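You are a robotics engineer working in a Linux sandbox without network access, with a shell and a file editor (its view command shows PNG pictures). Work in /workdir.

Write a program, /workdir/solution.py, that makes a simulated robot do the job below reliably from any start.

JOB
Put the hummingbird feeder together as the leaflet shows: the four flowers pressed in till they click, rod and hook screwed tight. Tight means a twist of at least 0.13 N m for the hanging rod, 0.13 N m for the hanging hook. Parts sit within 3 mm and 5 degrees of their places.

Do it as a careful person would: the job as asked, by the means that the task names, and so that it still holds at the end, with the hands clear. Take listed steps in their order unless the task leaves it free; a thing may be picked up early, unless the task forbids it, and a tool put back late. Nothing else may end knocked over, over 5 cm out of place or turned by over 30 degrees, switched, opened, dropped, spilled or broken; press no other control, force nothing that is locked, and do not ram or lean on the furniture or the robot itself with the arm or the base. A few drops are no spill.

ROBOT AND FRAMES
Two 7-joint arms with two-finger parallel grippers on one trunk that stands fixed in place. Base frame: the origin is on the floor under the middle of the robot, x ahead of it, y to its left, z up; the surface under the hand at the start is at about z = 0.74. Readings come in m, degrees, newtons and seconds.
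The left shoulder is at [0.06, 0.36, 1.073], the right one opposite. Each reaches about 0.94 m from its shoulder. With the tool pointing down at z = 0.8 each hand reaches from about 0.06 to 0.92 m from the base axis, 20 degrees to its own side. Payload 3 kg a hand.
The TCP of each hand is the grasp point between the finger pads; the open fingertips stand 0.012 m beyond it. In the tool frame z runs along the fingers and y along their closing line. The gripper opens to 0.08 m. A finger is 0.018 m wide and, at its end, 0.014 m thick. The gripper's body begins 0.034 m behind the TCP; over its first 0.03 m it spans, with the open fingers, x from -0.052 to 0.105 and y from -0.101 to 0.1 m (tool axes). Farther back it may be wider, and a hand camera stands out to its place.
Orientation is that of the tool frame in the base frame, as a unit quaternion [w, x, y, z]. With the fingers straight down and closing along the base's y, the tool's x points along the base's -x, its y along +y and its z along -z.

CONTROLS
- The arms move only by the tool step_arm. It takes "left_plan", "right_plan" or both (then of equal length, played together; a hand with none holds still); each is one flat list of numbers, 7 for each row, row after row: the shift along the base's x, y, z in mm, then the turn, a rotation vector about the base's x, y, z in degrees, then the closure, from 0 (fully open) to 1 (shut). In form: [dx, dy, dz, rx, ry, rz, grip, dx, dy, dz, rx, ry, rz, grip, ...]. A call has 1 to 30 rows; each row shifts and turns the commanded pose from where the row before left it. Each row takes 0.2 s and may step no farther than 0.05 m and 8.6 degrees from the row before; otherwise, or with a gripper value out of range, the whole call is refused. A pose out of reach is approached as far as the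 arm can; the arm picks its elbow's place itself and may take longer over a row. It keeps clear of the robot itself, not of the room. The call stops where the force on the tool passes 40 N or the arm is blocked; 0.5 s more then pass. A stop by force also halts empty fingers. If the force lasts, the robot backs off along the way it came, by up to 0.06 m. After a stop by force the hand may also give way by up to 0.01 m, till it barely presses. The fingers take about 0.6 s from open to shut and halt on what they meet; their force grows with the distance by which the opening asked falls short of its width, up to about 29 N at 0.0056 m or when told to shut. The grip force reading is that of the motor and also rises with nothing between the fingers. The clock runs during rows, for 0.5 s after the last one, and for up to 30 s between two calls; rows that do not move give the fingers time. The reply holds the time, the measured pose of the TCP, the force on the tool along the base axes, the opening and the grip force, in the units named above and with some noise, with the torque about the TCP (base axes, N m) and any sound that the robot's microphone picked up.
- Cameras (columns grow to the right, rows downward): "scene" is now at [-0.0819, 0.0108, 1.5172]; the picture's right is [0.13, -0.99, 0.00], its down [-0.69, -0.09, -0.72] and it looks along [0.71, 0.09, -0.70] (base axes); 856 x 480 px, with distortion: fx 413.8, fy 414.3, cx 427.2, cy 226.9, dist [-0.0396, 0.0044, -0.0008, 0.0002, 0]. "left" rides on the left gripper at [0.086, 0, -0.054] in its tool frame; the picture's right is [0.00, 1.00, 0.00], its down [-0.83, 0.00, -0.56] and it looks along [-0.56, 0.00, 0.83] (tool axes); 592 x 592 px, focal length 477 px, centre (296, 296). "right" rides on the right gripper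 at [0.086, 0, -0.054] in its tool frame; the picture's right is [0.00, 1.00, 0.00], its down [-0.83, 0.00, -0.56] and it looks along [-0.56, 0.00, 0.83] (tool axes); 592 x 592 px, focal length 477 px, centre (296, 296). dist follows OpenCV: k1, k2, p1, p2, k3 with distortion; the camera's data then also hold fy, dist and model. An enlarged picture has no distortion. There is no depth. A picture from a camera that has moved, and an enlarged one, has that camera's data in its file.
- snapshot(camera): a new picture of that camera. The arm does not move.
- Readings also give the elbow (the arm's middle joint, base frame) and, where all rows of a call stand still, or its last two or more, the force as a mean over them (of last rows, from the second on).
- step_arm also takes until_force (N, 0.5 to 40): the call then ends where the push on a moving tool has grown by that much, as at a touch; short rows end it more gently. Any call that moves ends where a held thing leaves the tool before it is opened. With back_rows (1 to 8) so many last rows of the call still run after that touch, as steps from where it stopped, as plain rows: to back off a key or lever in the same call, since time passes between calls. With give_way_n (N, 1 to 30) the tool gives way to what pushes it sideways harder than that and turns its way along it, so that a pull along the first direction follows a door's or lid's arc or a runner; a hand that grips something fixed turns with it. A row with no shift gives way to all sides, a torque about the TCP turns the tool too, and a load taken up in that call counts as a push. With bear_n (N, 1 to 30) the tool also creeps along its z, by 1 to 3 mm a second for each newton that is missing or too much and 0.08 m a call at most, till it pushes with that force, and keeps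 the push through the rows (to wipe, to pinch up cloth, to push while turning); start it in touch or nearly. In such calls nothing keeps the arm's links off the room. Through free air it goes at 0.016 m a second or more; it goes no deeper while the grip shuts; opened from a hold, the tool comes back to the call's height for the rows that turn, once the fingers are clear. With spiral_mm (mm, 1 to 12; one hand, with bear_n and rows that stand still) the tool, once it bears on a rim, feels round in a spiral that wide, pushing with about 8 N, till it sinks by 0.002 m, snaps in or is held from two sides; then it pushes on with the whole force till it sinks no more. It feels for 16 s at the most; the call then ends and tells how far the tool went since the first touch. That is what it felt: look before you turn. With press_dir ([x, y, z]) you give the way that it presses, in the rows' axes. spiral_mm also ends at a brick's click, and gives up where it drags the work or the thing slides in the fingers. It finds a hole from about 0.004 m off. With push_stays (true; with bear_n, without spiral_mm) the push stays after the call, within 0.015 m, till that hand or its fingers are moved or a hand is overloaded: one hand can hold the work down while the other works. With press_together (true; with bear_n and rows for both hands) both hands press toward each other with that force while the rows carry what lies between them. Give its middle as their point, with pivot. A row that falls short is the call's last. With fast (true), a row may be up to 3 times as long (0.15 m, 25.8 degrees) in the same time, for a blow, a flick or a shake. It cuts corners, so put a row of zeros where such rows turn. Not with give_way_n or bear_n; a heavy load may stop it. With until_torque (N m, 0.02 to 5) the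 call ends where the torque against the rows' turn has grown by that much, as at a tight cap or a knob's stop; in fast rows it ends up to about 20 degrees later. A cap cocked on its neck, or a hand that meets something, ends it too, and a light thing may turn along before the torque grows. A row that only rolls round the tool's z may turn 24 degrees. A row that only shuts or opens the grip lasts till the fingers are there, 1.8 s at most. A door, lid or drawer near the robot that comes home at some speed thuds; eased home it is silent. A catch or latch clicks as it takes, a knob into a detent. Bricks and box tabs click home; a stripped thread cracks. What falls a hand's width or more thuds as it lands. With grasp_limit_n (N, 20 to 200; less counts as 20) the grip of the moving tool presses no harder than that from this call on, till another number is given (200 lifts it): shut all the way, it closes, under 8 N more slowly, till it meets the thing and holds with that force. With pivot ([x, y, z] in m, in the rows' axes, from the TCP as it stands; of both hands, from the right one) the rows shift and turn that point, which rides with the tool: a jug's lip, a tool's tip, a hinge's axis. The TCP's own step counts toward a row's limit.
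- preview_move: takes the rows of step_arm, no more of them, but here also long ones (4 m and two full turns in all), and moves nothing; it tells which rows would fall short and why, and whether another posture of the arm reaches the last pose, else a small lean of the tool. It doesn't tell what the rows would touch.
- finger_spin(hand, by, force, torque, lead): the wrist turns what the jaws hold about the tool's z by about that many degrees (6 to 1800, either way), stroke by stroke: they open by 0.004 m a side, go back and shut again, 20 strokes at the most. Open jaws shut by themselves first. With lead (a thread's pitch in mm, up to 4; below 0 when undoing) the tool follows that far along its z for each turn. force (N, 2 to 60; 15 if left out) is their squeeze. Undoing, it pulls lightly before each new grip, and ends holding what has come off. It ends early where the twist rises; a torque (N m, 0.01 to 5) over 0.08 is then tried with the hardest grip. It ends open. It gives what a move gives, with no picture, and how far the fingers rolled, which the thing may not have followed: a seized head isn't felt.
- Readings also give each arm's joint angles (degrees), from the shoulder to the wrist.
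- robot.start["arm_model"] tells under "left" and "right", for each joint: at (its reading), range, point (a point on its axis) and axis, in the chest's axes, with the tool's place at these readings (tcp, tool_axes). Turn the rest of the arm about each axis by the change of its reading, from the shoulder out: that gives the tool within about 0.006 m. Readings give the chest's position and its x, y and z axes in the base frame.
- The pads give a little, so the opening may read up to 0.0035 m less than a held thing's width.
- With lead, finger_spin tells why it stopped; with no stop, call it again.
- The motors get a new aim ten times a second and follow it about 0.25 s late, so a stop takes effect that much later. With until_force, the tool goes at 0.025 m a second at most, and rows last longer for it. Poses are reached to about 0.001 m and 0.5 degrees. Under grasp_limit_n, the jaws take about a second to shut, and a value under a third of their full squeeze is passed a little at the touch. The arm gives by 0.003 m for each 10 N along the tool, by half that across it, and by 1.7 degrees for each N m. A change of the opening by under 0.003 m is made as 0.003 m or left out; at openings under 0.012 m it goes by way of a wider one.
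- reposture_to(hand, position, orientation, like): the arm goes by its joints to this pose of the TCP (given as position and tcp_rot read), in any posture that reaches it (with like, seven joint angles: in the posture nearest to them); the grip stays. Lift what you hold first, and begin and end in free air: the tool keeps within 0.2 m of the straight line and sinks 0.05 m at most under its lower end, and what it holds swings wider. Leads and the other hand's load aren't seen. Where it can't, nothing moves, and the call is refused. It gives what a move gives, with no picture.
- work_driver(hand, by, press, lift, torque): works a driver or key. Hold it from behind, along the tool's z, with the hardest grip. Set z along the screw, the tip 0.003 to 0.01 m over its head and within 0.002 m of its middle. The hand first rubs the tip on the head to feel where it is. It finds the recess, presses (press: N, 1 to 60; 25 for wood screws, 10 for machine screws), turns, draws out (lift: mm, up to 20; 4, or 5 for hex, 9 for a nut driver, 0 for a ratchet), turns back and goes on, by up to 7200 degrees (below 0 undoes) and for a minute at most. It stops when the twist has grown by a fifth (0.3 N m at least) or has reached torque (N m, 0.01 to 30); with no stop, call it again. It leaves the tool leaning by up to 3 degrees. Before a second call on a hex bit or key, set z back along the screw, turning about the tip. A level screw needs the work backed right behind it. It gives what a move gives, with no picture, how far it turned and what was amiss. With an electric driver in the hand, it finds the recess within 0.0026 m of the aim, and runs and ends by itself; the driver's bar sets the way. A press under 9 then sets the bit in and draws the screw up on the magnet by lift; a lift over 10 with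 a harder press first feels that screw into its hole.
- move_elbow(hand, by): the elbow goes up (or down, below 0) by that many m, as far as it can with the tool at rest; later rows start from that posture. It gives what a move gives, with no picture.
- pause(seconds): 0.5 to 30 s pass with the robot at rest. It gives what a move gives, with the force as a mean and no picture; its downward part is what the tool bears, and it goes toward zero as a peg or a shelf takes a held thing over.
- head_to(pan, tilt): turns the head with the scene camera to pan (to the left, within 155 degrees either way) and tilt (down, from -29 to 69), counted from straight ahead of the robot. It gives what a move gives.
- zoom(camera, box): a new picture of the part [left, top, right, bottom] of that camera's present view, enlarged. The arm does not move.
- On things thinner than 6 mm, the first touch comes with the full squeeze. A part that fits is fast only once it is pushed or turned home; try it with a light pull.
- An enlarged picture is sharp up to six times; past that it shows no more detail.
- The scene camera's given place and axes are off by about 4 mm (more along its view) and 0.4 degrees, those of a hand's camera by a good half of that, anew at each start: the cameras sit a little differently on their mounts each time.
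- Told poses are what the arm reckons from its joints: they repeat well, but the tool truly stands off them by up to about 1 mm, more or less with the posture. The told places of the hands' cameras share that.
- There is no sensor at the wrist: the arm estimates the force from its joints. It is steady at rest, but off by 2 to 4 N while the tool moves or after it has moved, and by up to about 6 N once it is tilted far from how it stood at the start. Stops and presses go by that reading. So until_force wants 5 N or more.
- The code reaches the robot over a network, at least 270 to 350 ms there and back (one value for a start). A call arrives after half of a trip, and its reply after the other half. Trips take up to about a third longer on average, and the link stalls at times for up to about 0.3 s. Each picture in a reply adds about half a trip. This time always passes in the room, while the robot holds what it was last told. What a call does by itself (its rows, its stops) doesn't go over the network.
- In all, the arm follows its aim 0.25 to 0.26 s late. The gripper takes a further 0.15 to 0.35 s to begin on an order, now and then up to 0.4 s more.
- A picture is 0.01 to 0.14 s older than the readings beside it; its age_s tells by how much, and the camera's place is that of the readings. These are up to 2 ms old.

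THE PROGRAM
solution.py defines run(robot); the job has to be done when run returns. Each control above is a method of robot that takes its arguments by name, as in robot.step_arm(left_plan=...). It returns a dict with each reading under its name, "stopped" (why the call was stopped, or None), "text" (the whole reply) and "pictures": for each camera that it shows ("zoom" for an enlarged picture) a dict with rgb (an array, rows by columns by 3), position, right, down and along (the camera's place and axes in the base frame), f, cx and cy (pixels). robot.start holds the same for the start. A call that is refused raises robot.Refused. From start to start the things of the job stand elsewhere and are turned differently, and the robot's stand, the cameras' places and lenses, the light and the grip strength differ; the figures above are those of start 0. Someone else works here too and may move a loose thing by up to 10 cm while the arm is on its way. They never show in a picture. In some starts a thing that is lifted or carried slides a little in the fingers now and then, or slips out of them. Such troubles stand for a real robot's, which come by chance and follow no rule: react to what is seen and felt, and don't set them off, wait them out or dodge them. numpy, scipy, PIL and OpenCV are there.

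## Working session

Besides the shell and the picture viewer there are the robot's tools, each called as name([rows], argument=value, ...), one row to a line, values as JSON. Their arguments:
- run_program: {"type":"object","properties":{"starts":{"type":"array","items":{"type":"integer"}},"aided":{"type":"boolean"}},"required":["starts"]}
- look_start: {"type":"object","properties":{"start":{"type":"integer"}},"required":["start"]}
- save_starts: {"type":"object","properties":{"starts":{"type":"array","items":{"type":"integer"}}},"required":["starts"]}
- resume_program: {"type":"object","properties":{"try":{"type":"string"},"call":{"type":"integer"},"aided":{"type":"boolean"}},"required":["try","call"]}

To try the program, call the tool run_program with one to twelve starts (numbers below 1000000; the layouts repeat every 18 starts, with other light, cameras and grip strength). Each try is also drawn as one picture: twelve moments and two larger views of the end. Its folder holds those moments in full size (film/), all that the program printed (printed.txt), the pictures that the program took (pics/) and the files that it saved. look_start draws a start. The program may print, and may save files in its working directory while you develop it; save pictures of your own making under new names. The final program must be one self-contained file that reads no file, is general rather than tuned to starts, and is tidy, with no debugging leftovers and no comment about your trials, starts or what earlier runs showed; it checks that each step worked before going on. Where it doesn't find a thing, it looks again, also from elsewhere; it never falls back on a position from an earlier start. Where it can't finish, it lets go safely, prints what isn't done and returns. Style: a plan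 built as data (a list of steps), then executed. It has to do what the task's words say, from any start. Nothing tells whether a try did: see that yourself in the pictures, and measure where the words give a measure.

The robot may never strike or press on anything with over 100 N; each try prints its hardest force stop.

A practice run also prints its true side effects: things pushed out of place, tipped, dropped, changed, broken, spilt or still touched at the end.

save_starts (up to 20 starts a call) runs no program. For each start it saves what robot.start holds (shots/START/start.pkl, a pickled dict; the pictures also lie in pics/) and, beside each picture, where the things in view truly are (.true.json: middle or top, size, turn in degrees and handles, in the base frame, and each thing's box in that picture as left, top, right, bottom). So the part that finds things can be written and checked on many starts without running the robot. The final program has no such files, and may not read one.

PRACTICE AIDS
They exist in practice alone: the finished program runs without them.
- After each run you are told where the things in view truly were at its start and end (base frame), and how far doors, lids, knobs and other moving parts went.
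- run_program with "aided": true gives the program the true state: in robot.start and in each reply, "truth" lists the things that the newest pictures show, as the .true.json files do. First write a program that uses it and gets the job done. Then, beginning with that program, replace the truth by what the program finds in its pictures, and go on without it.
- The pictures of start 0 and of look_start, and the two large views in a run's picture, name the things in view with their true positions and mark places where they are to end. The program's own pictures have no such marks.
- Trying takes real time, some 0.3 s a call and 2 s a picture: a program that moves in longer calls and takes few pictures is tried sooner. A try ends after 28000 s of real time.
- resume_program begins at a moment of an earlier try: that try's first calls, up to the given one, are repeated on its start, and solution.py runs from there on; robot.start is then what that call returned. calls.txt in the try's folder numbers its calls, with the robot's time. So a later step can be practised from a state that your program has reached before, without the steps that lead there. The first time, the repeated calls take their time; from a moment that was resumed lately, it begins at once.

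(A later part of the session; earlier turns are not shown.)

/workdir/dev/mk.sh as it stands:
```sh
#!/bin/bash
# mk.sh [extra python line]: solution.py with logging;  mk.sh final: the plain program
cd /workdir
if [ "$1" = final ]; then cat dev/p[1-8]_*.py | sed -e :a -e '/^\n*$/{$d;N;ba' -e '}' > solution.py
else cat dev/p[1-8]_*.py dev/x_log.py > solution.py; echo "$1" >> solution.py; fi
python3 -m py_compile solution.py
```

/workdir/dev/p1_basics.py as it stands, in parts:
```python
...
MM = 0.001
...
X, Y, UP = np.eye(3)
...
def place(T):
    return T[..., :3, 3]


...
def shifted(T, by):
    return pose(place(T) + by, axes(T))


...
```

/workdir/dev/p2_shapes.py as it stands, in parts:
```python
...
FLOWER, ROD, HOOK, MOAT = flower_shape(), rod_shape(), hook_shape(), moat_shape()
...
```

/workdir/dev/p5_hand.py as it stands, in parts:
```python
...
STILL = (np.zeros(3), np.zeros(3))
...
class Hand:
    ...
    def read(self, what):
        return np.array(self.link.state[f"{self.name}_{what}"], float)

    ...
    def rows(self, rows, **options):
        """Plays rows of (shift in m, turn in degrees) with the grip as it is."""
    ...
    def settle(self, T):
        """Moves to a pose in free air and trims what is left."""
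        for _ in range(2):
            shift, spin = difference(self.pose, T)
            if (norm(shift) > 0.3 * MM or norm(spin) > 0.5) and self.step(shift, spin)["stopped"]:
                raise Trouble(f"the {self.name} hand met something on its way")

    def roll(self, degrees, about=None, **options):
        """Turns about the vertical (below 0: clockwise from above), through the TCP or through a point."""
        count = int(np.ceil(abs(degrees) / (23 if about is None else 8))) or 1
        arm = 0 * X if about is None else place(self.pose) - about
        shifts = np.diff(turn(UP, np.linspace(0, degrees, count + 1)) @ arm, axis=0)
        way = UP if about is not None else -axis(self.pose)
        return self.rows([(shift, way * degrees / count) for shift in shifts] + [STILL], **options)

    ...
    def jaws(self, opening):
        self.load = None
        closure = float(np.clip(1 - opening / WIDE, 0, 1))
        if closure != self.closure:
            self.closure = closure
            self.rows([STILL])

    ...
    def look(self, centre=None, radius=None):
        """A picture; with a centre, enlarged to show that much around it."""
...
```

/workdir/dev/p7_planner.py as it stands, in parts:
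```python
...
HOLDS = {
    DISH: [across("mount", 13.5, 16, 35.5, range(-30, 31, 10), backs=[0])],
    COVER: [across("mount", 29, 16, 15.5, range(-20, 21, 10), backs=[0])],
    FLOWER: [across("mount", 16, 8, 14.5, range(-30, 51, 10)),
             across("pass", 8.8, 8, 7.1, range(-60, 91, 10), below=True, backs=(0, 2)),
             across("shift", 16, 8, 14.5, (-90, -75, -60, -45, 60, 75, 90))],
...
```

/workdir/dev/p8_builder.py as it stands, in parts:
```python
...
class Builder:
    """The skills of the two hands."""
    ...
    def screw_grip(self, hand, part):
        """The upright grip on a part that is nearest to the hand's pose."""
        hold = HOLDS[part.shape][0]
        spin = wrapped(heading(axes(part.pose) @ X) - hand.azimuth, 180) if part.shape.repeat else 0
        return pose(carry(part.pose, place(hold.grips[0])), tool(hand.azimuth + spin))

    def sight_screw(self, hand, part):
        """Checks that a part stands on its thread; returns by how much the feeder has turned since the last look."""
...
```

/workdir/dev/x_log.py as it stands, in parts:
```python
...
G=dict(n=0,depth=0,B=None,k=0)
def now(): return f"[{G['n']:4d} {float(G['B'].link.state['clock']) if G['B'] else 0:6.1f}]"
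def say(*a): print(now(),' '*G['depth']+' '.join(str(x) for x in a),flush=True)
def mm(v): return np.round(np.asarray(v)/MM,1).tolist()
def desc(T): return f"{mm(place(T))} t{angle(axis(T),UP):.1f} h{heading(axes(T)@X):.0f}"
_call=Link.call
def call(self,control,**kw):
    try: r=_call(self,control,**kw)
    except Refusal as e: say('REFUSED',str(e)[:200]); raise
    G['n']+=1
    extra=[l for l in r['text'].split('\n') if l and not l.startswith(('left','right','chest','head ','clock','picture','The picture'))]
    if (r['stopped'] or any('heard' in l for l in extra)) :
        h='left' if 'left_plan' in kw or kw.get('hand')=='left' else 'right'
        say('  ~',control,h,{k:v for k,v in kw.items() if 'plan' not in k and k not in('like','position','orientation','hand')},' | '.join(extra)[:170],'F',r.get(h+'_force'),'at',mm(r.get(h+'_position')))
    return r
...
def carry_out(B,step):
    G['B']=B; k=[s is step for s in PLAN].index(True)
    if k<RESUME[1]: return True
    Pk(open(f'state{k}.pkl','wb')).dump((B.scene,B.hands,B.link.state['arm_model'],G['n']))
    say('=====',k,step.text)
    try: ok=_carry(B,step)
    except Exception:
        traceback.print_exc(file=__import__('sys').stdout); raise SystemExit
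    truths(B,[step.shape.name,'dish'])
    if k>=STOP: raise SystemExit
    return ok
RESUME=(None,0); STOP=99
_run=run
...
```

```bash
cd /workdir; for s in 1 7 15 4; do echo == $s; grep -v "^\[" runs/027_start$s/printed.txt | cut -c1-150 | uniq -c; done; for s in 15 4; do grep -E "compare|insert" runs/027_start$s/printed.txt | cut -c1-220; done
```

```text
== 1
      1 Done: set the dish out
      2 put the cover on the dish: the cover slipped out of the left hand
      1 Done: put the cover on the dish
      1 Done: press in flower 1
      1 Done: press in flower 2
      1 Done: press in flower 3
      1 Done: press in flower 4
      2 screw the rod on: the rod does not come down on its thread
      5 screw the rod on: the second hand finds no place to hold the feeder
      1 Not done: screw the rod on; slip the ant moat onto the rod; screw the hook on
== 7
      1 Done: set the dish out
      1 Done: put the cover on the dish
      1 Done: press in flower 1
      1 Done: press in flower 2
      1 press in flower 3: the flower is not where it should be
      1 Done: press in flower 3
      1 press in flower 4: the flower is not where it should be
      1 press in flower 4: the right hand met something on its way
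      1 Done: press in flower 4
      6 screw the rod on: the rod does not come down on its thread
      1 screw the rod on: the second hand finds no place to hold the feeder
      1 Not done: screw the rod on; slip the ant moat onto the rod; screw the hook on
== 15
      1 Done: set the dish out
      1 put the cover on the dish: the feeder is not where it was
      1 put the cover on the dish: the cover does not sit in its place
      5 put the cover on the dish: no cover is in sight and within reach
      1 Not done: put the cover on the dish; press in flower 1; press in flower 2; press in flower 3; press in flower 4; screw the rod on; slip the ant moat o
== 4
      1 Done: set the dish out
      1 put the cover on the dish: the cover does not sit in its place
      6 put the cover on the dish: no cover is in sight and within reach
      1 Not done: put the cover on the dish; press in flower 1; press in flower 2; press in flower 3; press in flower 4; screw the rod on; slip the ant moat o
[  58   84.5]  compare cover 0.80 0.27 part [562.4, 180.2, 804.3] t0.3 h16 by [-0.0, -0.1, 0.2] base [562.4, 179.0, 739.8] t0.0 h1 by [0.4, -0.7, -0.2]
[ 108  166.4]  compare cover 0.80 0.44 part [562.1, 179.3, 804.1] t0.3 h105 by [-0.2, -0.0, -0.0] base [563.6, 182.3, 739.7] t0.0 h-0 by [1.0, 2.5, -0.3]
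[ 112  170.7]  compare cover 0.80 0.48 part [563.4, 182.5, 804.7] t0.3 h105 by [0.0, 0.0, 0.0] base [563.6, 182.6, 739.9] t0.0 h-1 by [0.2, 0.5, -0.1]
[ 115  177.4] insert  -> load [563.4, 182.4, 768.1] t0.2 h105 seat [563.6, 182.5, 768.1] t0.0 h105
[ 119  180.5] compare cover 0.84 0.26 part [563.5, 182.6, 768.1] t0.0 h105 by [-0.1, 0.1, 0.0] base [564.7, 180.0, 739.8] t0.1 h0 by [1.2, -2.5, -0.3]
[  60   84.8]  compare cover 0.73 0.52 part [554.1, 139.7, 804.1] t0.0 h-15 by [-0.0, 0.0, -0.2] base [554.6, 136.4, 739.8] t0.1 h1 by [0.9, -3.2, -0.1]
[  64   89.6]  compare cover 0.74 0.53 part [554.4, 136.4, 804.7] t0.1 h-15 by [0.0, -0.0, 0.0] base [554.5, 136.8, 739.7] t0.0 h1 by [0.0, 0.0, -0.2]
[  67   95.7] insert  -> load [554.7, 136.1, 767.4] t0.1 h-15 seat [554.5, 136.8, 767.9] t0.0 h-15
[  71   98.7] compare cover 0.79 0.25 part [554.7, 136.3, 768.1] t0.2 h-15 by [0.2, -0.5, 0.2] base [554.5, 139.7, 739.2] t0.1 h1 by [-0.0, 3.0, -0.7]
```

```bash
cd /workdir; grep -n "===== 6" -A75 runs/027_start1/printed.txt | grep -v -E "take rod|sight right rod 0.[0-9]+ moved\(tool\) \[-?[01]\." | cut -d'-' -f2- | sed 's/stopped in row \(.\+\) hand): the force on the tool changed.*F/stop \1 F/' | cut -c1-190; grep "stroke" runs/027_start1/printed.txt | awk '{print $7,$9,$13}' | tr '\n' ';'; echo; grep "stroke" runs/027_start7/printed.txt | sed 's/.*-> //' | awk '{print $1,$3,$7}' | head -60| tr '\n' ';'
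```

```text
200:[ 283  448.5] ===== 6 screw the rod on
[ 283  448.5]  pickup  -> right mount hold0 cost 1.0 [766.4, -133.6, 745.8] t0.1 h-2
[ 286  455.8]  travel right -> [766.8, -134.7, 894.1] t0 az-2 q[12, 46, 8, 76, -6, 58, -157]
[ 293  465.9]   park left
[ 294  469.4]    travel left -> [450.1, 450.0, 1020.0] t0 az-180 q[-9, -22, -4, 150, -1, 52, -12]
[ 297  476.3]  travel right -> [555.6, 138.7, 915.7] t0 az-89 q[38, 37, 8, 89, -6, 55, -43]
[ 297  476.3]  lookout right -> cost 3.0
[ 299  481.8]  travel left -> [609.4, 339.1, 940.6] t18 az75 q[-5, 13, 3, 122, 21, 53, -121]
[ 301  481.8]  compare rod 0.83 0.82 part [556.3, 138.8, 818.0] t0.6 h-89 by [0.1, 0.5, 0.2] base [554.6, 137.8, 767.9] t0.1 h4 by [-0.5, -1.0, 0.0]
[ 304  487.9]    ~ step_arm right {'until_force': 6} stop 1 (right F [1.0, 0.7, 1.7] at [555.5, 138.9, 896.2]
[ 304  487.9] insert  -> load [555.7, 138.1, 798.5] t0.0 h-89 seat [554.6, 137.8, 791.9] t0.0 h-89
[ 304  487.9] start_thread right
[ 304  487.9]  park left
[ 305  491.7]   travel left -> [449.9, 450.1, 1019.7] t0 az180 q[-10, -22, -3, 150, -1, 52, -12]
[ 310  510.2] come_over rod
[ 310  510.2]  park left
[ 310  510.2]   travel left -> [450.0, 449.9, 1019.7] t0 az180 q[-10, -22, -3, 150, -1, 52, -12]
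[ 313  519.6]  travel right -> [555.9, 139.6, 945.0] t0 az-27 q[38, 35, 9, 87, -6, 58, -104]
[ 316  524.2] run_down right rod
[ 322  533.6]  stroke right rod -> 135 spin -0.5 part [555.2, 139.4, 797.2] t0.0 h-15 q7 -143 az 18
[ 329  547.0]  stroke right rod -> 225 spin 0.5 part [554.8, 139.4, 796.5] t0.0 h120 q7 -100 az -27
[ 336  559.1]  stroke right rod -> 135 spin -1.0 part [553.9, 138.4, 796.6] t0.0 h-16 q7 -140 az 18
[ 343  572.4]  stroke right rod -> 225 spin -2.5 part [552.2, 139.2, 796.7] t0.0 h118 q7 -98 az -27
[ 350  584.3]  stroke right rod -> 135 spin -1.0 part [551.6, 139.2, 796.8] t0.0 h-17 q7 -138 az 18
[ 357  597.8]  stroke right rod -> 225 spin 1.0 part [551.5, 139.5, 796.6] t0.0 h118 q7 -95 az -27
[ 364  610.0]  stroke right rod -> 135 spin -1.5 part [550.9, 138.2, 796.7] t0.0 h-17 q7 -137 az 18
[ 371  623.2]  stroke right rod -> 225 spin -2.0 part [549.1, 139.0, 796.5] t0.0 h119 q7 -94 az -27
[ 378  635.6]  stroke right rod -> 135 spin -0.5 part [548.4, 138.0, 796.5] t0.0 h-17 q7 -136 az 18
[ 385  648.9]  stroke right rod -> 225 spin 1.0 part [548.2, 137.2, 796.2] t0.0 h118 q7 -94 az -27
[ 392  661.2]  stroke right rod -> 135 spin -0.5 part [547.6, 136.0, 796.6] t0.0 h-17 q7 -135 az 18
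[ 399  674.3]  stroke right rod -> 225 spin 0.0 part [547.7, 135.5, 796.3] t0.0 h117 q7 -93 az -26
[ 406  686.5]  stroke right rod -> 135 spin -1.5 part [547.7, 134.0, 796.2] t0.0 h-17 q7 -135 az 19
[ 413  699.6]  stroke right rod -> 225 spin -1.5 part [546.8, 133.5, 795.9] t0.0 h118 q7 -93 az -27
[ 420  712.1]  stroke right rod -> 135 spin -1.0 part [546.2, 132.0, 796.1] t0.0 h-18 q7 -135 az 18
[ 427  725.6]  stroke right rod -> 225 spin -4.5 part [544.8, 131.8, 795.8] t0.0 h117 q7 -93 az -27
[ 434  737.5]  stroke right rod -> 135 spin -0.5 part [544.4, 131.3, 795.8] t0.0 h-18 q7 -134 az 19
-> spin 139.4,;-> spin 139.4,;-> spin 138.4,;-> spin 139.2,;-> spin 139.2,;-> spin 139.5,;-> spin 138.2,;-> spin 139.0,;-> spin 138.0,;-> spin 137.2,;-> spin 136.0,;-> spin 135.5,;-> spin 134.0,;-> spin 133.5,;-> spin 132.0,;-> spin 131.8,;-> spin 131.3,;-> spin 130.8,;-> spin 129.7,;-> spin 129.4,;-> spin 128.0,;-> spin 128.2,;-> spin 127.1,;-> spin 126.1,;-> spin 126.2,;-> spin 127.1,;-> spin 126.3,;-> spin 126.3,;-> spin 126.1,;-> spin 126.1,;-> spin 125.8,;-> spin 126.8,;-> spin 124.7,;-> spin 125.4,;-> spin 124.0,;-> spin 124.3,;-> spin 123.3,;-> spin 123.8,;-> spin 122.6,;-> spin 121.8,;-> spin 120.4,;-> spin 120.0,;-> spin 119.0,;-> spin 119.0,;-> spin 117.6,;-> spin 117.0,;-> spin 115.4,;-> spin 115.0,;-> spin 113.8,;-> spin 114.0,;-> spin 112.8,;-> spin 113.4,;-> spin 111.8,;-> spin 111.7,;-> spin 111.9,;-> spin 113.1,;-> spin 111.8,;-> spin 113.1,;-> spin 113.6,;-> spin 115.8,;-> spin 114.8,;-> spin 116.0,;-> spin 115.1,;-> spin 115.3,;
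135 0.5 798.1];225 -0.5 797.8];135 0.0 798.1];225 0.5 797.6];135 0.0 797.9];225 0.5 797.6];135 -1.5 797.9];225 0.0 797.6];135 -1.5 797.7];225 0.0 797.3];135 0.0 797.6];225 1.0 797.6];135 -1.0 797.7];225 -1.5 797.3];135 2.0 797.7];225 -0.5 797.5];135 -1.5 797.8];225 1.5 797.2];135 0.0 797.5];225 0.0 797.3];135 1.0 797.5];225 -3.0 797.2];135 1.5 797.6];225 1.0 797.2];135 -0.5 797.4];225 0.0 796.9];135 0.0 797.0];225 0.5 796.9];135 0.5 797.3];225 0.0 797.1];135 -1.0 797.1];225 1.0 796.7];135 1.0 797.3];225 -1.0 797.1];135 -1.0 797.5];225 -0.5 796.8];135 -1.0 796.9];225 1.5 796.7];135 0.0 796.8];225 -1.0 796.7];135 2.0 797.1];225 0.0 796.4];135 -1.0 796.7];225 0.0 796.7];135 1.0 796.8];225 -0.5 796.6];135 1.0 796.9];225 -1.0 796.6];135 0.0 796.7];225 2.0 796.5];135 -1.0 796.6];225 -0.5 796.3];135 -1.0 796.8];225 -3.0 796.5];135 1.0 796.8];225 1.0 796.3];135 0.5 796.4];225 -2.0 796.1];135 -1.5 796.8];225 -2.5 796.1];
```

```bash
cd /workdir; cat dev/mont.py; python3 - <<'E'
import cv2,numpy as np,glob
f=[sorted(glob.glob('runs/027_start15/v*compare*'))[i] for i in (0,2,3)]+[sorted(glob.glob('runs/027_start1/v*compare_flower*'))[0]]
ims=[cv2.resize(cv2.imread(x),(888,444)) for x in f]
cv2.imwrite('/tmp/m.png',np.vstack([np.hstack(ims[:2]),np.hstack(ims[2:])]))
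E
```

```text
import sys,cv2,numpy as np,os
def mont(files,out='/workdir/v.png',cols=3,size=592,flip=True):
    ims=[]
    for f in files:
        im=cv2.imread(f) if isinstance(f,str) else f
        if flip: im=im[::-1,::-1].copy()
        s=size/max(im.shape[:2]); im=cv2.resize(im,None,fx=s,fy=s,interpolation=cv2.INTER_AREA)
        c=np.zeros((size,size,3),np.uint8); c[:im.shape[0],:im.shape[1]]=im[:size,:size]
        if isinstance(f,str): cv2.putText(c,os.path.basename(f)[:-4],(5,18),0,0.55,(0,255,0),1)
        ims.append(c)
    while len(ims)%cols: ims.append(np.zeros_like(ims[0]))
    cv2.imwrite(out,np.vstack([np.hstack(ims[i:i+cols]) for i in range(0,len(ims),cols)]))
if __name__=='__main__':
    mont(sys.argv[4:],cols=int(sys.argv[1]),size=int(sys.argv[2]),flip=sys.argv[3]=='1')
```

View /tmp/m.png

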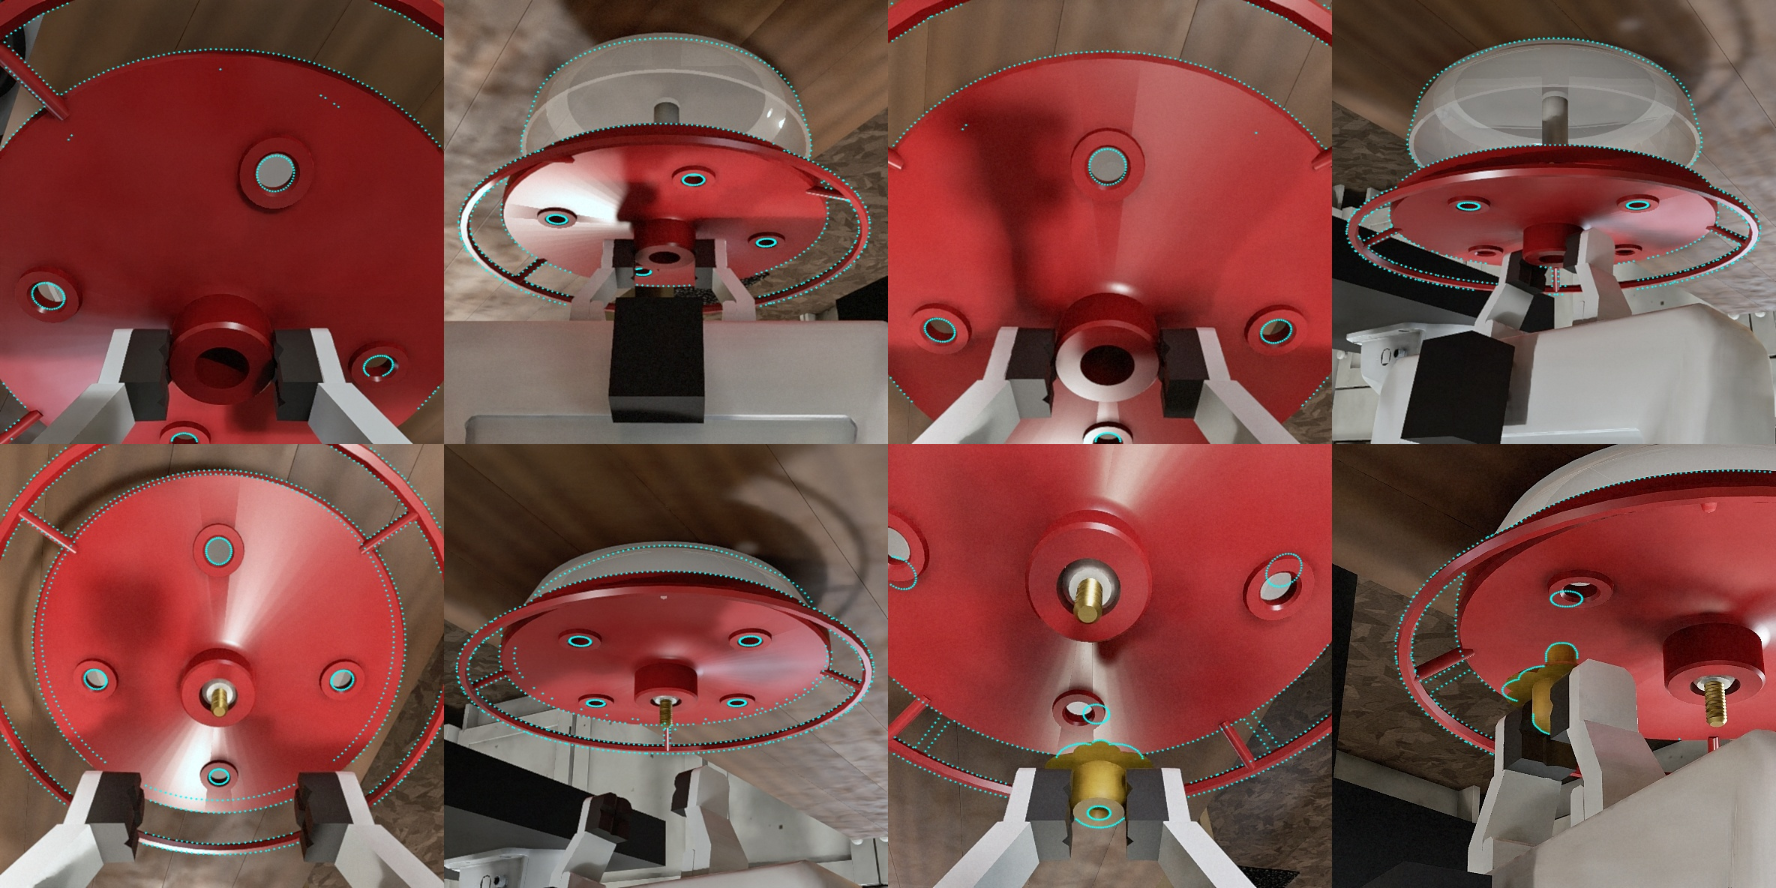

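```bash
cd /workdir; cat dev/x10.py | head -70; sed -n 316,330p runs/027_start1/calls.txt; grep -l "stroke\|yaw" runs/0[01]*/printed.txt
```

```text
def yaws(L,a='rod',b='dish'): 
    t=tr(L,a)+truth(L,b); return [(a['name'][-4:],a['centre'],a['yaw'],a['tilt']) for a in t], (t[0]['yaw']-t[1]['yaw'])%360 if len(t)>1 else None
def run(robot):
    L,l,r,S=restore(robot,'/workdir/runs/017_start1/H.pkl'); Rd=pose([.592,.122,.792]); M=pose([.767,-.073,.748])
    r.move(pose(place(M)+[0,0,.04],down(90))); r.move(pose(place(M)+[0,0,.0175],down(90)),until_force=8); P('grip',r.jaws(0),r); g=inverse(r.pose)@M
    P('lift',r.step(UP*.03,pace=.005),r); P('lift',r.step(UP*.19),r)
    print(g); g2=inverse(r.pose)@see(r,MOAT,r.pose@g,'held',(2,2,2,3,3,.1)); print(g2)
    top=place(Rd)+UP*.129
    E=pose(top+UP*.03,axes(M)); r.move(E@inverse(g)); keep(r.look(),'over'); r.settle(shifted(E,-UP*.026)@inverse(g))
    P('down',r.step(-UP*.045,until_force=5,pace=.003),r); print('foot',place(r.pose@g)-top)
    if (place(r.pose@g)-top)[2]>-.03:
        P('spiral',r.rows([STILL]*2,bear_n=8,spiral_mm=3),r); print('foot',place(r.pose@g)-top)
    r.jaws(.08); r.step(UP*.06); print(yaws(L,'moat','rod')); see(r,MOAT,pose(top-UP*.035),'moat',(3,3,2,.3,.3,.1))
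    r.jaws(.04)
    for _ in range(4):
        t=tr(L,'hook')[0]; H=pose(t['centre'][:2]+[.748],turn(UP,t['yaw'])); yaw=(t['yaw']+30)%180-30
        r.move(pose([.62,-.1,1.0],down(40))); r.move(pose(place(H)+[0,0,.12],down(yaw+60)))
        v=r.look(carry(H,HOOK.middle),.045); f=max((fit(HOOK,H@pose(R=turn(UP,a)),[v],(5,5,.3,.3,.3,30)) for a in (0,90,180,270)),key=lambda f:f.score); H=f.pose; keep(v,'hook',[(HOOK,H)]); print(H,f.score)
        if f.score>.4: break
    hy=np.degrees(np.arctan2(H[1,0],H[0,0])); yaw=(hy+30)%180-30
    r.move(pose(place(H)+[0,0,.085],down(yaw))); r.move(pose(place(H)+[0,0,.0535],down(yaw)),until_force=8); P('grip',r.jaws(0),r); g=inverse(r.pose)@H
    P('lift',r.step(UP*.22),r); print(g); g2=inverse(r.pose)@see(r,HOOK,r.pose@g,'held',(2,2,2,3,3,3)); print(g2); print(yaws(L,'hook'))
    yaw0=190; T=pose(top+UP*.025+UP*.0535,down(yaw0)); r.step(0*X,UP*(yaw0-yaw)); r.move(T); print(r.read('joint angles'))
    r.settle(shifted(T,top+UP*.004-place(T@g))); keep(r.look(),'over')
    P('down',r.step(-UP*.02,until_force=5,pace=.002),r); print('foot',place(r.pose@g)-top,yaws(L,'hook','rod'))
    if (place(r.pose@g)-top)[2]>-.003:
        P('spiral',r.rows([STILL]*2,bear_n=8,spiral_mm=3),r); print('foot',place(r.pose@g)-top,yaws(L,'hook','rod'))
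    save(L,l,r,'I',g=g,top=top)
    for i in range(3):
        P('turn',r.rows([(0*X,-UP*15)]*6,bear_n=7),r); print('foot',place(r.pose@g)-top,r.read('joint angles')[6],yaws(L,'hook','rod'))
    r.jaws(.05); keep(r.look(),'end'); print(yaws(L,'hook','rod'))
    save(L,l,r,'J',g=g,top=top)
316 524.2 s step_arm
317 526.2 s step_arm
318 528.9 s step_arm
319 530.8 s step_arm
320 533.6 s step_arm
321 534.0 s zoom
322 534.7 s snapshot
323 536.4 s step_arm
324 538.4 s step_arm
325 542.2 s step_arm
326 544.1 s step_arm
327 547.0 s step_arm
328 547.4 s zoom
329 548.0 s snapshot
330 549.7 s step_arm
runs/002_start1/printed.txt
runs/007_start1/printed.txt
runs/008_start1/printed.txt
runs/009_start1/printed.txt
runs/010_start1/printed.txt
runs/011_start1/printed.txt
runs/012_start1/printed.txt
runs/016_start1/printed.txt
```

```bash
cd /workdir; for r in 016 017 018 019; do ls runs/${r}_*/ -d; done; awk '/^def run/,0' runs/017_start1/solution.py | cut -c1-220; cut -c1-230 runs/017_start1/printed.txt | head -40
```

```text
runs/016_start1/
runs/017_start1/
runs/018_start1/
runs/019_start1/
def run(robot):
    L,l,r,S=restore(robot,'/workdir/runs/016_start1/G.pkl'); G=S['G']
    for i in range(6):
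        r.jaws(0); a=r.read('wrist_torque')[2]; r.rows([(0*X,-UP*2.)]*4); b=r.read('wrist_torque')[2]; r.jaws(.03); c=r.read('wrist_torque')[2]; L.call('pause',seconds=.5); d=r.read('wrist_torque')[2]
        print(i,a,b,c,d,'twist',round(b-c,2),yaws(L)[1]); r.move(G)
        if b-c>.3: break
    l.aim=l.pose; l.step(UP*.02); l.step(turn(UP,128)@X*.1+UP*.1); goto(l,pose([.45,.45,1.0],DOWN))
    r.jaws(.06); r.step(UP*.06); Rd=see(r,ROD,pose([*place(G)[:2],.792]),'rod',(5,5,.3,.2,.2,.1)); print(yaws(L))
    r.move(pose([.6,.05,1.0],down(15)))
    for _ in range(4):
        t=tr(L,'moat')[0]; M=pose(t['centre'][:2]+[.748])
        r.jaws(.08); r.move(pose(place(M)+[0,0,.22],down(90))); M=see(r,MOAT,M,'moat',(5,5,.3,.3,.3,.1))
        if norm(place(M)[:2]-tr(L,'moat')[0]['centre'][:2])>.003: continue
        print(r.arm.posture(place(M)+[0,0,.02],down(90)))
        r.move(pose(place(M)+[0,0,.14],down(90))); keep(r.look(),'moatnear'); break
    save(L,l,r,'H',Rd=Rd,M=M)
0 0.08 0.38 0.0 0.01 twist 0.38 287.0
rod [0.5908 0.1222 0.7919] [ 0.0004 -0.0013  1.    ] 0.65
([(' rod', [0.592, 0.122, 0.856], -48.0), ('dish', [0.592, 0.122, 0.772], 25.0)], 287.0)
moat [ 0.7671 -0.0723  0.7479] [-0.0003 -0.0014  1.    ] 0.73
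(array([[ 20.3411,  63.5426,   2.7835,  63.488 ,  -3.1225,  53.0361, -66.5367]]), array([33.488]))
SAVED H clock 690.4
```

```bash
cd /workdir; awk '/^def run/,0' runs/016_start1/solution.py | cut -c1-220; cut -c1-250 runs/016_start1/printed.txt | head -40; grep -n "sight right rod" runs/027_start1/printed.txt | head -8 | cut -c1-150
```

```text
def run(robot):
    L,l,r,S=restore(robot,'/workdir/runs/013_start1/F.pkl'); r.aim=r.pose; l.aim=l.pose
    r.jaws(.05); r.step(UP*.003)
    yaw=np.degrees(np.arctan2(*(axes(r.pose)@-X)[1::-1])); r.step(0*X,UP*((150-yaw)%360))
    Rd=see(r,ROD,pose([*place(r.pose)[:2],.792]),'rod',(5,5,.3,.2,.2,.1))
    s,c=np.sin(np.radians(42)),np.cos(np.radians(42)); o=turn(UP,128)@X; z=-s*o-c*UP; x=c*o-s*UP; R=np.c_[x,np.cross(z,x),z]
    T=pose([*(place(Rd)+o*.048)[:2],.799],R)
    l.jaws(0); goto(l,shifted(T,o*.1+UP*.1)); l.move(shifted(T,UP*.01)); P('touch',l.step(-UP*.03,until_force=5),l)
    P('bear',l.rows([STILL]*4,bear_n=25,push_stays=True,press_dir=[0,0,-1]),l)
    Rd=see(r,ROD,Rd,'rod',(5,5,.3,.2,.2,.1)); G=pose([*place(Rd)[:2],.792+.0965],down(150)); r.settle(G)
    save(L,l,r,'G',G=G); print(yaws(L))
    for tq in (None,.1,.15,.2,.3,.4):
        rep=L.call('finger_spin',hand='right',by=60,force=15,lead=1.0,**({'torque':tq} if tq else {})); r.aim=r.pose
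        P(str(tq),rep,r); print(yaws(L)); r.settle(G)
    for th in (.3,.4,.5,.6,.8,1.):
        r.jaws(0); rep=r.rows([(0*X,-UP*3.)]*15,until_torque=th); P(str(th),rep,r); print(r.read('joint angles')[6],yaws(L)); r.jaws(.04); r.settle(G)
rod [0.5913 0.1229 0.7919] [-0.0002  0.0002  1.    ] 0.65
touch clock: 642.7 | position: [0.5615, 0.1606, 0.7921] | force: [-2.1, -2.7, 1.0] | wrist_torque: [-0.04, -0.09, 0.16] | opening: 0.0 | finger_force: 31.7 | stopped in row 1 (left hand): the force on the tool changed by as much as was asked; the com
bear clock: 644.4 | position: [0.5614, 0.1606, 0.7916] | force: [-6.2, -1.2, 25.9] | wrist_torque: [-0.06, -0.14, 0.13] | opening: 0.0 | finger_force: 31.6
rod [0.5908 0.1233 0.7918] [0.0006 0.0007 1.    ] 0.54
SAVED G clock 646.5
([(' rod', [0.592, 0.123, 0.856], -43.0), ('dish', [0.592, 0.123, 0.772], 26.0)], 291.0)
None clock: 677.7 | position: [0.5907, 0.1232, 0.8873] | force: [0.6, -0.2, 1.3] | wrist_torque: [-0.07, 0.12, 0.11] | opening: 0.0316 | finger_force: 0.0 | fingers rolled: 47.0 | strokes: 4 | stopped: it turns too hard, or the strokes slip, at about
([(' rod', [0.592, 0.121, 0.857], -48.0), ('dish', [0.592, 0.121, 0.772], 24.0)], 288.0)
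0.1 clock: 696.9 | position: [0.5902, 0.1218, 0.8877] | force: [1.0, 0.3, 0.9] | wrist_torque: [-0.18, 0.18, 0.19] | opening: 0.0319 | finger_force: 0.0 | fingers rolled: 2.0 | strokes: 2 | stopped: the twist at the wrist rose to the torque asked for
([(' rod', [0.592, 0.121, 0.857], -48.0), ('dish', [0.592, 0.121, 0.772], 24.0)], 288.0)
0.15 clock: 714.0 | position: [0.59, 0.1222, 0.8879] | force: [1.5, 0.8, 0.4] | wrist_torque: [-0.3, 0.1, 0.02] | opening: 0.0319 | finger_force: 0.1 | fingers rolled: 2.0 | strokes: 2 | stopped: the twist at the wrist rose to the torque asked for
([(' rod', [0.592, 0.121, 0.857], -48.0), ('dish', [0.592, 0.121, 0.772], 24.0)], 288.0)
0.2 clock: 732.5 | position: [0.5902, 0.122, 0.8881] | force: [0.9, 1.1, 2.2] | wrist_torque: [-0.1, 0.2, 0.04] | opening: 0.0319 | finger_force: 0.0 | fingers rolled: 1.0 | strokes: 2 | stopped: the twist at the wrist rose to the torque asked for
([(' rod', [0.592, 0.121, 0.857], -48.0), ('dish', [0.592, 0.121, 0.772], 24.0)], 288.0)
0.3 clock: 744.0 | position: [0.591, 0.1227, 0.8885] | force: [1.6, 1.1, 2.4] | wrist_torque: [-0.14, 0.06, 0.04] | opening: 0.0201 | finger_force: 17.4 | fingers rolled: 40.0 | strokes: 1 | stopped: the arm has no room for the strokes
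([(' rod', [0.591, 0.121, 0.857], -49.0), ('dish', [0.592, 0.121, 0.772], 23.0)], 288.0)
0.4 clock: 756.7 | position: [0.5902, 0.1236, 0.8877] | force: [2.6, 0.4, 2.0] | wrist_torque: [-0.18, 0.16, 0.19] | opening: 0.0201 | finger_force: 15.9 | fingers rolled: 40.0 | strokes: 1 | stopped: the arm has no room for the strokes
([(' rod', [0.591, 0.12, 0.856], -53.0), ('dish', [0.592, 0.12, 0.772], 23.0)], 284.0)
0.3 clock: 766.9 | position: [0.5906, 0.1226, 0.8882] | force: [1.4, -1.1, 1.1] | wrist_torque: [0.06, 0.11, -0.08] | opening: 0.0195 | finger_force: 43.1 | stopped in row 5 (right hand): the torque grew by the amount asked; the commanded pose is now
-84.4 ([(' rod', [0.592, 0.122, 0.857], -57.0), ('dish', [0.592, 0.121, 0.772], 24.0)], 279.0)
0.4 clock: 780.6 | position: [0.5905, 0.1227, 0.8885] | force: [1.1, 0.3, 0.8] | wrist_torque: [-0.09, 0.1, 0.32] | opening: 0.0198 | finger_force: 43.6
-55.5 ([(' rod', [0.591, 0.12, 0.856], -70.0), ('dish', [0.591, 0.12, 0.772], 22.0)], 268.0)
0.5 clock: 794.2 | position: [0.5901, 0.1219, 0.888] | force: [0.9, -1.7, 1.5] | wrist_torque: [-0.12, 0.06, -0.07] | opening: 0.0198 | finger_force: 43.1 | stopped in row 11 (right hand): the torque grew by the amount asked; the commanded pose is no
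-69.8 ([(' rod', [0.591, 0.121, 0.857], -70.0), ('dish', [0.591, 0.121, 0.772], 22.0)], 268.0)
0.6 clock: 808.6 | position: [0.5905, 0.1231, 0.8879] | force: [-1.1, -1.1, 0.7] | wrist_torque: [0.0, 0.12, 0.17] | opening: 0.0201 | finger_force: 42.9
-55.5 ([(' rod', [0.591, 0.121, 0.856], -72.0), ('dish', [0.591, 0.12, 0.772], 21.0)], 267.0)
0.8 clock: 822.1 | position: [0.5906, 0.1231, 0.8886] | force: [-0.6, -1.4, 0.3] | wrist_torque: [-0.08, 0.19, 0.04] | opening: 0.0198 | finger_force: 42.4
-55.0 ([(' rod', [0.591, 0.121, 0.856], -72.0), ('dish', [0.591, 0.12, 0.772], 21.0)], 267.0)
1.0 clock: 836.4 | position: [0.5896, 0.123, 0.8882] | force: [-0.7, -1.3, 0.2] | wrist_torque: [-0.11, 0.12, 0.17] | opening: 0.0201 | finger_force: 43.2
-55.2 ([(' rod', [0.59, 0.121, 0.856], -74.0), ('dish', [0.591, 0.12, 0.772], 20.0)], 266.0)
203:[ 287  455.8]  sight right rod 0.85 moved(tool) [-0.0, 1.7, -2.3] 0.3deg [766.6, -135.5, 748.1] t0.2 h-2
205:[ 293  465.9]  sight right rod 0.78 moved(tool) [0.5, -0.3, -0.0] 0.5deg [766.0, -135.0, 797.1] t0.3 h-0
221:[ 314  519.6]  sight right rod 0.70 moved(tool) [0.1, 0.0, 0.2] 0.3deg [555.5, 139.9, 797.2] t0.3 h122
224:[ 321  533.6]   sight right rod 0.74 moved(tool) [-1.2, -0.1, -0.3] 1.0deg [555.2, 139.4, 797.2] t0.1 h-15
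227:[ 328  547.0]   sight right rod 0.77 moved(tool) [-0.6, -0.1, -0.0] 0.6deg [554.8, 139.4, 796.5] t0.3 h120
230:[ 335  559.1]   sight right rod 0.69 moved(tool) [-1.2, -0.3, -0.6] 0.5deg [553.9, 138.4, 796.6] t0.4 h-16
233:[ 342  572.4]   sight right rod 0.74 moved(tool) [-1.5, 0.2, -0.5] 0.5deg [552.2, 139.2, 796.7] t0.3 h118
236:[ 349  584.3]   sight right rod 0.71 moved(tool) [-1.3, -0.2, -0.5] 0.5deg [551.6, 139.2, 796.8] t0.3 h-17
```

```bash
cd /workdir; for r in 009 010 011 012; do echo "#### $r"; awk '/^def run/,0' runs/${r}_start1/solution.py | grep -n -E "bear_n|finger_spin|for i in" | cut -c1-260; grep -E "turn|stroke|rod" runs/${r}_start1/printed.txt | sed 's/clock.*position/pos/; s/wrist_torque.*finger_force: [0-9.]*//' | cut -c1-200 | head -24; done
```

```text
#### 009
56:    for i in range(28):
#### 010
21:    for i in range(8):
22:        rep=L.call('finger_spin',hand='right',by=360,force=15,lead=1.0); r.aim=r.pose
rod [ 0.7675 -0.135   0.747 ] [0.0014 0.0002 1.    ] 0.86
rod [ 0.7681 -0.135   0.7469] [0.0027 0.0008 1.    ] 0.91
heldrod [ 0.7681 -0.1349  0.8464] [ 0.014  -0.006   0.9999] 0.92
spin pos: [0.579, 0.1227, 0.9027] | force: [0.5, -0.1, 1.5] |  | fingers rolled: 90.0 | strokes: 2 | stopped: the grip shut on nothing
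foot [-0.002   0.0007 -0.0013] [{'name': 'hanging rod', 'centre': [0.563, 0.108, 0.859], 'size': [0.022, 0.022, 0.129], 'yaw': -152.0, 'tilt': 23, 'foot_top_z': [0.795, 0.924]}] [{'name': 'nectar dish
spin pos: [0.579, 0.1227, 0.9027] | force: [0.6, -0.1, 1.5] |  | fingers rolled: 0.0 | strokes: 0 | stopped: the jaws are shut, and hold nothing
foot [-0.002   0.0007 -0.0013] [{'name': 'hanging rod', 'centre': [0.563, 0.108, 0.859], 'size': [0.022, 0.022, 0.129], 'yaw': -152.0, 'tilt': 23, 'foot_top_z': [0.795, 0.924]}] [{'name': 'nectar dish
spin pos: [0.579, 0.1227, 0.9027] | force: [0.6, -0.1, 1.6] |  | fingers rolled: 0.0 | strokes: 0 | stopped: the jaws are shut, and hold nothing
foot [-0.002   0.0007 -0.0013] [{'name': 'hanging rod', 'centre': [0.563, 0.108, 0.859], 'size': [0.022, 0.022, 0.129], 'yaw': -152.0, 'tilt': 23, 'foot_top_z': [0.795, 0.924]}] [{'name': 'nectar dish
spin pos: [0.579, 0.1227, 0.9027] | force: [0.6, -0.2, 1.6] |  | fingers rolled: 0.0 | strokes: 0 | stopped: the jaws are shut, and hold nothing
foot [-0.002   0.0007 -0.0013] [{'name': 'hanging rod', 'centre': [0.563, 0.108, 0.859], 'size': [0.022, 0.022, 0.129], 'yaw': -152.0, 'tilt': 23, 'foot_top_z': [0.795, 0.924]}] [{'name': 'nectar dish
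spin pos: [0.5789, 0.1227, 0.9027] | force: [0.6, -0.2, 1.6] |  | fingers rolled: 0.0 | strokes: 0 | stopped: the jaws are shut, and hold nothing
foot [-0.0021  0.0007 -0.0013] [{'name': 'hanging rod', 'centre': [0.563, 0.108, 0.859], 'size': [0.022, 0.022, 0.129], 'yaw': -152.0, 'tilt': 23, 'foot_top_z': [0.795, 0.924]}] [{'name': 'nectar dish
spin pos: [0.5789, 0.1227, 0.9027] | force: [0.6, -0.2, 1.6] |  | fingers rolled: 0.0 | strokes: 0 | stopped: the jaws are shut, and hold nothing
foot [-0.0021  0.0007 -0.0013] [{'name': 'hanging rod', 'centre': [0.563, 0.108, 0.859], 'size': [0.022, 0.022, 0.129], 'yaw': -152.0, 'tilt': 23, 'foot_top_z': [0.795, 0.924]}] [{'name': 'nectar dish
spin pos: [0.5789, 0.1227, 0.9027] | force: [0.6, -0.1, 1.6] |  | fingers rolled: 0.0 | strokes: 0 | stopped: the jaws are shut, and hold nothing
foot [-0.0021  0.0007 -0.0013] [{'name': 'hanging rod', 'centre': [0.563, 0.108, 0.859], 'size': [0.022, 0.022, 0.129], 'yaw': -152.0, 'tilt': 23, 'foot_top_z': [0.795, 0.924]}] [{'name': 'nectar dish
spin pos: [0.5789, 0.1227, 0.9027] | force: [0.6, -0.1, 1.6] |  | fingers rolled: 0.0 | strokes: 0 | stopped: the jaws are shut, and hold nothing
foot [-0.0021  0.0007 -0.0013] [{'name': 'hanging rod', 'centre': [0.563, 0.108, 0.859], 'size': [0.022, 0.022, 0.129], 'yaw': -152.0, 'tilt': 23, 'foot_top_z': [0.795, 0.924]}] [{'name': 'nectar dish
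#### 011
8:    P('spiral',r.rows([STILL]*2,bear_n=10,spiral_mm=3),r); print('foot',place(r.pose@g)-top, tr(L,'rod'))
11:    for i in range(3):
13:        P('turn',r.rows([(0*X,-UP*7.5)]*8,bear_n=8,pivot=piv),r); print('foot',place(r.pose@g)-top,r.read('joint angles')[6],tr(L,'rod'),truth(L,'dish')[0]['yaw'])
foot [ 0.0043 -0.0016 -0.0053] [{'name': 'hanging rod', 'centre': [0.584, 0.119, 0.863], 'size': [0.022, 0.022, 0.129], 'yaw': -90.0, 'tilt': 0, 'foot_top_z': [0.798, 0.927]}]
turn pos: [0.5858, 0.1221, 0.8983] | force: [0.2, 0.2, 8.2] | 
foot [ 0.0048 -0.0006 -0.0057] 87.1 [{'name': 'hanging rod', 'centre': [0.585, 0.122, 0.862], 'size': [0.022, 0.022, 0.129], 'yaw': -150.0, 'tilt': 0, 'foot_top_z': [0.798, 0.927]}] -90.0
turn pos: [0.5889, 0.1223, 0.8985] | force: [-0.1, -3.0, 4.6] | 
turn pos: [0.5881, 0.1228, 0.8982] | force: [0.4, -2.0, 6.1] | 
foot [ 0.0039 -0.001  -0.0046] [{'name': 'hanging rod', 'centre': [0.588, 0.123, 0.863], 'size': [0.022, 0.022, 0.129], 'yaw': 148.0, 'tilt': 0, 'foot_top_z': [0.799, 0.928]}] [{'name': 'nectar dish',
#### 012
7:    for i in range(7):
8:        rep=L.call('finger_spin',hand='right',by=360,force=15,lead=1.0); r.aim=r.pose
rod [0.5896 0.1232 0.7979] [ 0.0002 -0.0015  1.    ] 0.59
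[{'name': 'hanging rod', 'centre': [0.589, 0.123, 0.862], 'size': [0.022, 0.022, 0.129], 'yaw': 148.0, 'tilt': 0, 'foot_top_z': [0.798, 0.927]}]
spin pos: [0.59, 0.1219, 0.8936] | force: [0.4, -1.1, 0.9] |  | fingers rolled: 360.0 | strokes: 4
rod [0.5925 0.1201 0.7965] [-0.0004 -0.0011  1.    ] 0.52
spin pos: [0.5884, 0.1217, 0.8926] | force: [0.5, -0.7, 1.4] |  | fingers rolled: 360.0 | strokes: 4
rod [0.5909 0.1218 0.7961] [-0.0003 -0.0003  1.    ] 0.5
spin pos: [0.5882, 0.1209, 0.8919] | force: [1.4, -0.1, 1.1] |  | fingers rolled: 360.0 | strokes: 4
rod [0.5914 0.1216 0.7955] [-0.0002 -0.0004  1.    ] 0.55
spin pos: [0.5864, 0.1202, 0.8913] | force: [1.3, -0.2, 2.1] |  | fingers rolled: 360.0 | strokes: 4
rod [0.5914 0.1218 0.7945] [-0.0001 -0.0028  1.    ] 0.56
spin pos: [0.5856, 0.12, 0.8906] | force: [0.5, -0.3, 2.2] |  | fingers rolled: 360.0 | strokes: 4
rod [0.5918 0.1214 0.7936] [-0.0003 -0.0011  1.    ] 0.5
spin pos: [0.5848, 0.1197, 0.8905] | force: [0.1, -1.2, 0.5] |  | fingers rolled: 360.0 | strokes: 4
rod [0.5909 0.121  0.7927] [-0.0004 -0.0014  1.    ] 0.54
spin pos: [0.5843, 0.1194, 0.8904] | force: [0.7, 0.3, 1.5] |  | fingers rolled: 360.0 | strokes: 4
rod [0.5902 0.1233 0.7976] [ 0.0001 -0.0011  1.    ] 0.08
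```

```bash
cd /workdir/dev; python3 - <<'E'
s=open('x_log.py').read()
s=s.replace("""def say(*a): print(now(),' '*G['depth']+' '.join(str(x) for x in a),flush=True)""","""def say(*a):
    with open('log.txt','a') as f: f.write(now()+' '*(G['depth']+1)+' '.join(str(x) for x in a)+'\\n')
_print=print
def print(*a,**k):
    say('##',*a)
    if not str(a[0]).startswith('Done'): _print(now(),*a)""")
s=s.replace("""' | '.join(extra)[:170],'F'""","""' | '.join(extra).replace('the force on the tool changed by as much as was asked','force').split('; the commanded')[0][:150],'F'""")
s=s.replace("""    G['n']+=1
""","""    G['n']+=1
    if r['clock']>LIMIT: _print('LIMIT'); raise SystemExit
""")
s=s.replace("RESUME=(None,0); STOP=99","RESUME=(None,0); STOP=99; LIMIT=1500")
s=s.replace("traceback.print_exc(file=__import__('sys').stdout)","_print(traceback.format_exc()[-900:])")
open('x_log.py','w').write(s)
E
cat > e1.py <<'E'
RESUME=('/workdir/runs/027_start1',6)
def tz(hand,tag):
    hand.look(); hand.link.call('pause',seconds=.5); T=hand.link.state['truth']
    r=[t for t in T if 'rod' in t['name']][0]; c=[t for t in T if 'cover' in t['name']][0]
    say(tag,'rod',mm(r['centre']),r['yaw'],r['tilt'],'cover',c['yaw'],'hand',mm(place(hand.pose)),round(hand.azimuth),'F',hand.read('force'),hand.opening)
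def run_down(self,hand,part):
    hold=HOLDS[ROD][0]
    for name,up,per,opts in (('asis',0,23,dict(bear_n=7)),('high',5,23,dict(bear_n=7)),('nobear',0,23,{}),('slow',0,10,dict(bear_n=7)),('nobear high',5,23,{}),('bear3',5,23,dict(bear_n=3))):
        hand.settle(shifted(self.screw_grip(hand,part),UP*up*MM)); tz(hand,name+' start')
        hand.jaws(0); tz(hand,'  shut')
        n=int(np.ceil(180/per)); hand.rows([(0*X,-UP*180/n)]*n+[STILL],**opts); tz(hand,'  turned')
        hand.jaws(.045); tz(hand,'  open')
        hand.roll(180); tz(hand,'  back')
        self.sight_screw(hand,part)
    raise SystemExit
Builder.run_down=run_down
E
./mk.sh "$(cat e1.py)"
```

```text
(no output)
```

resume_program(try="027_start1", call=283, aided=true)

```text
start 1: the program ran to its end; ended at 459 s after 5 calls; force stops 0; side effects: none; picture: runs/028_start1/film.png
truly, at the start (base frame, m): nectar dish middle [0.787, 0.116, 0.772], turned -88.0 degrees; feeder cover middle [0.655, 0.334, 0.752], turned -101.0 degrees; ant moat middle [0.767, -0.073, 0.76], turned -90.0 degrees; feeder flower middle [0.678, 0.029, 0.753], turned 14.0 degrees; feeder flower middle [0.638, -0.12, 0.751], turned 171.0 degrees; feeder flower middle [0.827, -0.26, 0.751], turned 171.0 degrees; feeder flower middle [0.641, -0.163, 0.751], turned -82.0 degrees; hanging rod middle [0.767, -0.135, 0.812], turned -90.0 degrees; hanging hook middle [0.671, -0.219, 0.778], turned -43.0 degrees; feeder parts board middle [0.735, -0.135, 0.753], turned -90.0 degrees
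truly, at the end (base frame, m): nectar dish middle [0.554, 0.138, 0.772], turned 135.0 degrees; feeder cover middle [0.555, 0.138, 0.78], turned -176.0 degrees; ant moat middle [0.767, -0.073, 0.76], turned -90.0 degrees; feeder flower middle [0.607, 0.141, 0.781], turned 139.0 degrees; feeder flower middle [0.551, 0.19, 0.781], turned -43.0 degrees; hanging rod middle [0.767, -0.135, 0.812], turned -90.0 degrees; hanging hook middle [0.671, -0.219, 0.778], turned -43.0 degrees; feeder parts board middle [0.735, -0.135, 0.753], turned -90.0 degrees; hummingbird feeder leaflet middle [1.063, 0.101, 0.873], turned -102.0 degrees
lution.py", line 1688, in carry_out
    step.skill(builder, step)
    ~~~~~~~~~~^^^^^^^^^^^^^^^
  File "solution.py", line 1553, in screw_on
    self.start_thread(self.insert(step)[0])
                      ~~~~~~~~~~~^^^^^^
  File "solution.py", line 1755, in g
    try: r=f(self,*a,**k)
           ~^^^^^^^^^^^^^
  File "solution.py", line 1492, in insert
    hand, base = self.fetch(step), self.scene.mounted(step.base)[0]
                 ~~~~~~~~~~^^^^^^
  File "solution.py", line 1387, in fetch
    self.close_in(hand, thing, way.hold, way.grip)
    ~~~~~~~~~~~~~^^^^^^^^^^^^^^^^^^^^^^^^^^^^^^^^^
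  File "solution.py", line 1368, in close_in
    self.sight(hand, thing, (3, 3, 2, 3, 3, 3))
    ~~~~~~~~~~^^^^^^^^^^^^^^^^^^^^^^^^^^^^^^^^^
  File "solution.py", line 1781, in sight
    shape,st,views,how,o,f=G['last']; d=inverse(hand.pose)
                           ~^^^^^^^^
KeyError: 'last'
```

```bash
cd /workdir; cat runs/028_start1/log.txt | cut -c1-200; cat runs/028_start1/printed.txt | head -20; tail -4 runs/028_start1/calls.txt
```

```text
[ 284  449.8] ===== 6 screw the rod on
[ 284  449.8]  pickup  -> right mount hold0 cost 1.0 [766.4, -133.6, 745.8] t0.1 h-2
[ 287  457.8]  travel right -> [767.3, -135.0, 893.3] t0 az-2 q[12, 46, 8, 76, -7, 58, -157]
lution.py", line 1688, in carry_out
    step.skill(builder, step)
    ~~~~~~~~~~^^^^^^^^^^^^^^^
  File "solution.py", line 1553, in screw_on
    self.start_thread(self.insert(step)[0])
                      ~~~~~~~~~~~^^^^^^
  File "solution.py", line 1755, in g
    try: r=f(self,*a,**k)
           ~^^^^^^^^^^^^^
  File "solution.py", line 1492, in insert
    hand, base = self.fetch(step), self.scene.mounted(step.base)[0]
                 ~~~~~~~~~~^^^^^^
  File "solution.py", line 1387, in fetch
    self.close_in(hand, thing, way.hold, way.grip)
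    ~~~~~~~~~~~~~^^^^^^^^^^^^^^^^^^^^^^^^^^^^^^^^^
  File "solution.py", line 1368, in close_in
    self.sight(hand, thing, (3, 3, 2, 3, 3, 3))
    ~~~~~~~~~~^^^^^^^^^^^^^^^^^^^^^^^^^^^^^^^^^
  File "solution.py", line 1781, in sight
    shape,st,views,how,o,f=G['last']; d=inverse(hand.pose)
285 452.6 s step_arm
286 455.3 s reposture_to
287 457.8 s step_arm
288 458.2 s zoom
```

```bash
cd /workdir/dev; sed -i "s/if r\['clock'\]>LIMIT/if self.state['clock']>LIMIT/" x_log.py; ./mk.sh "$(cat e1.py)"
```

```text
(no output)
```

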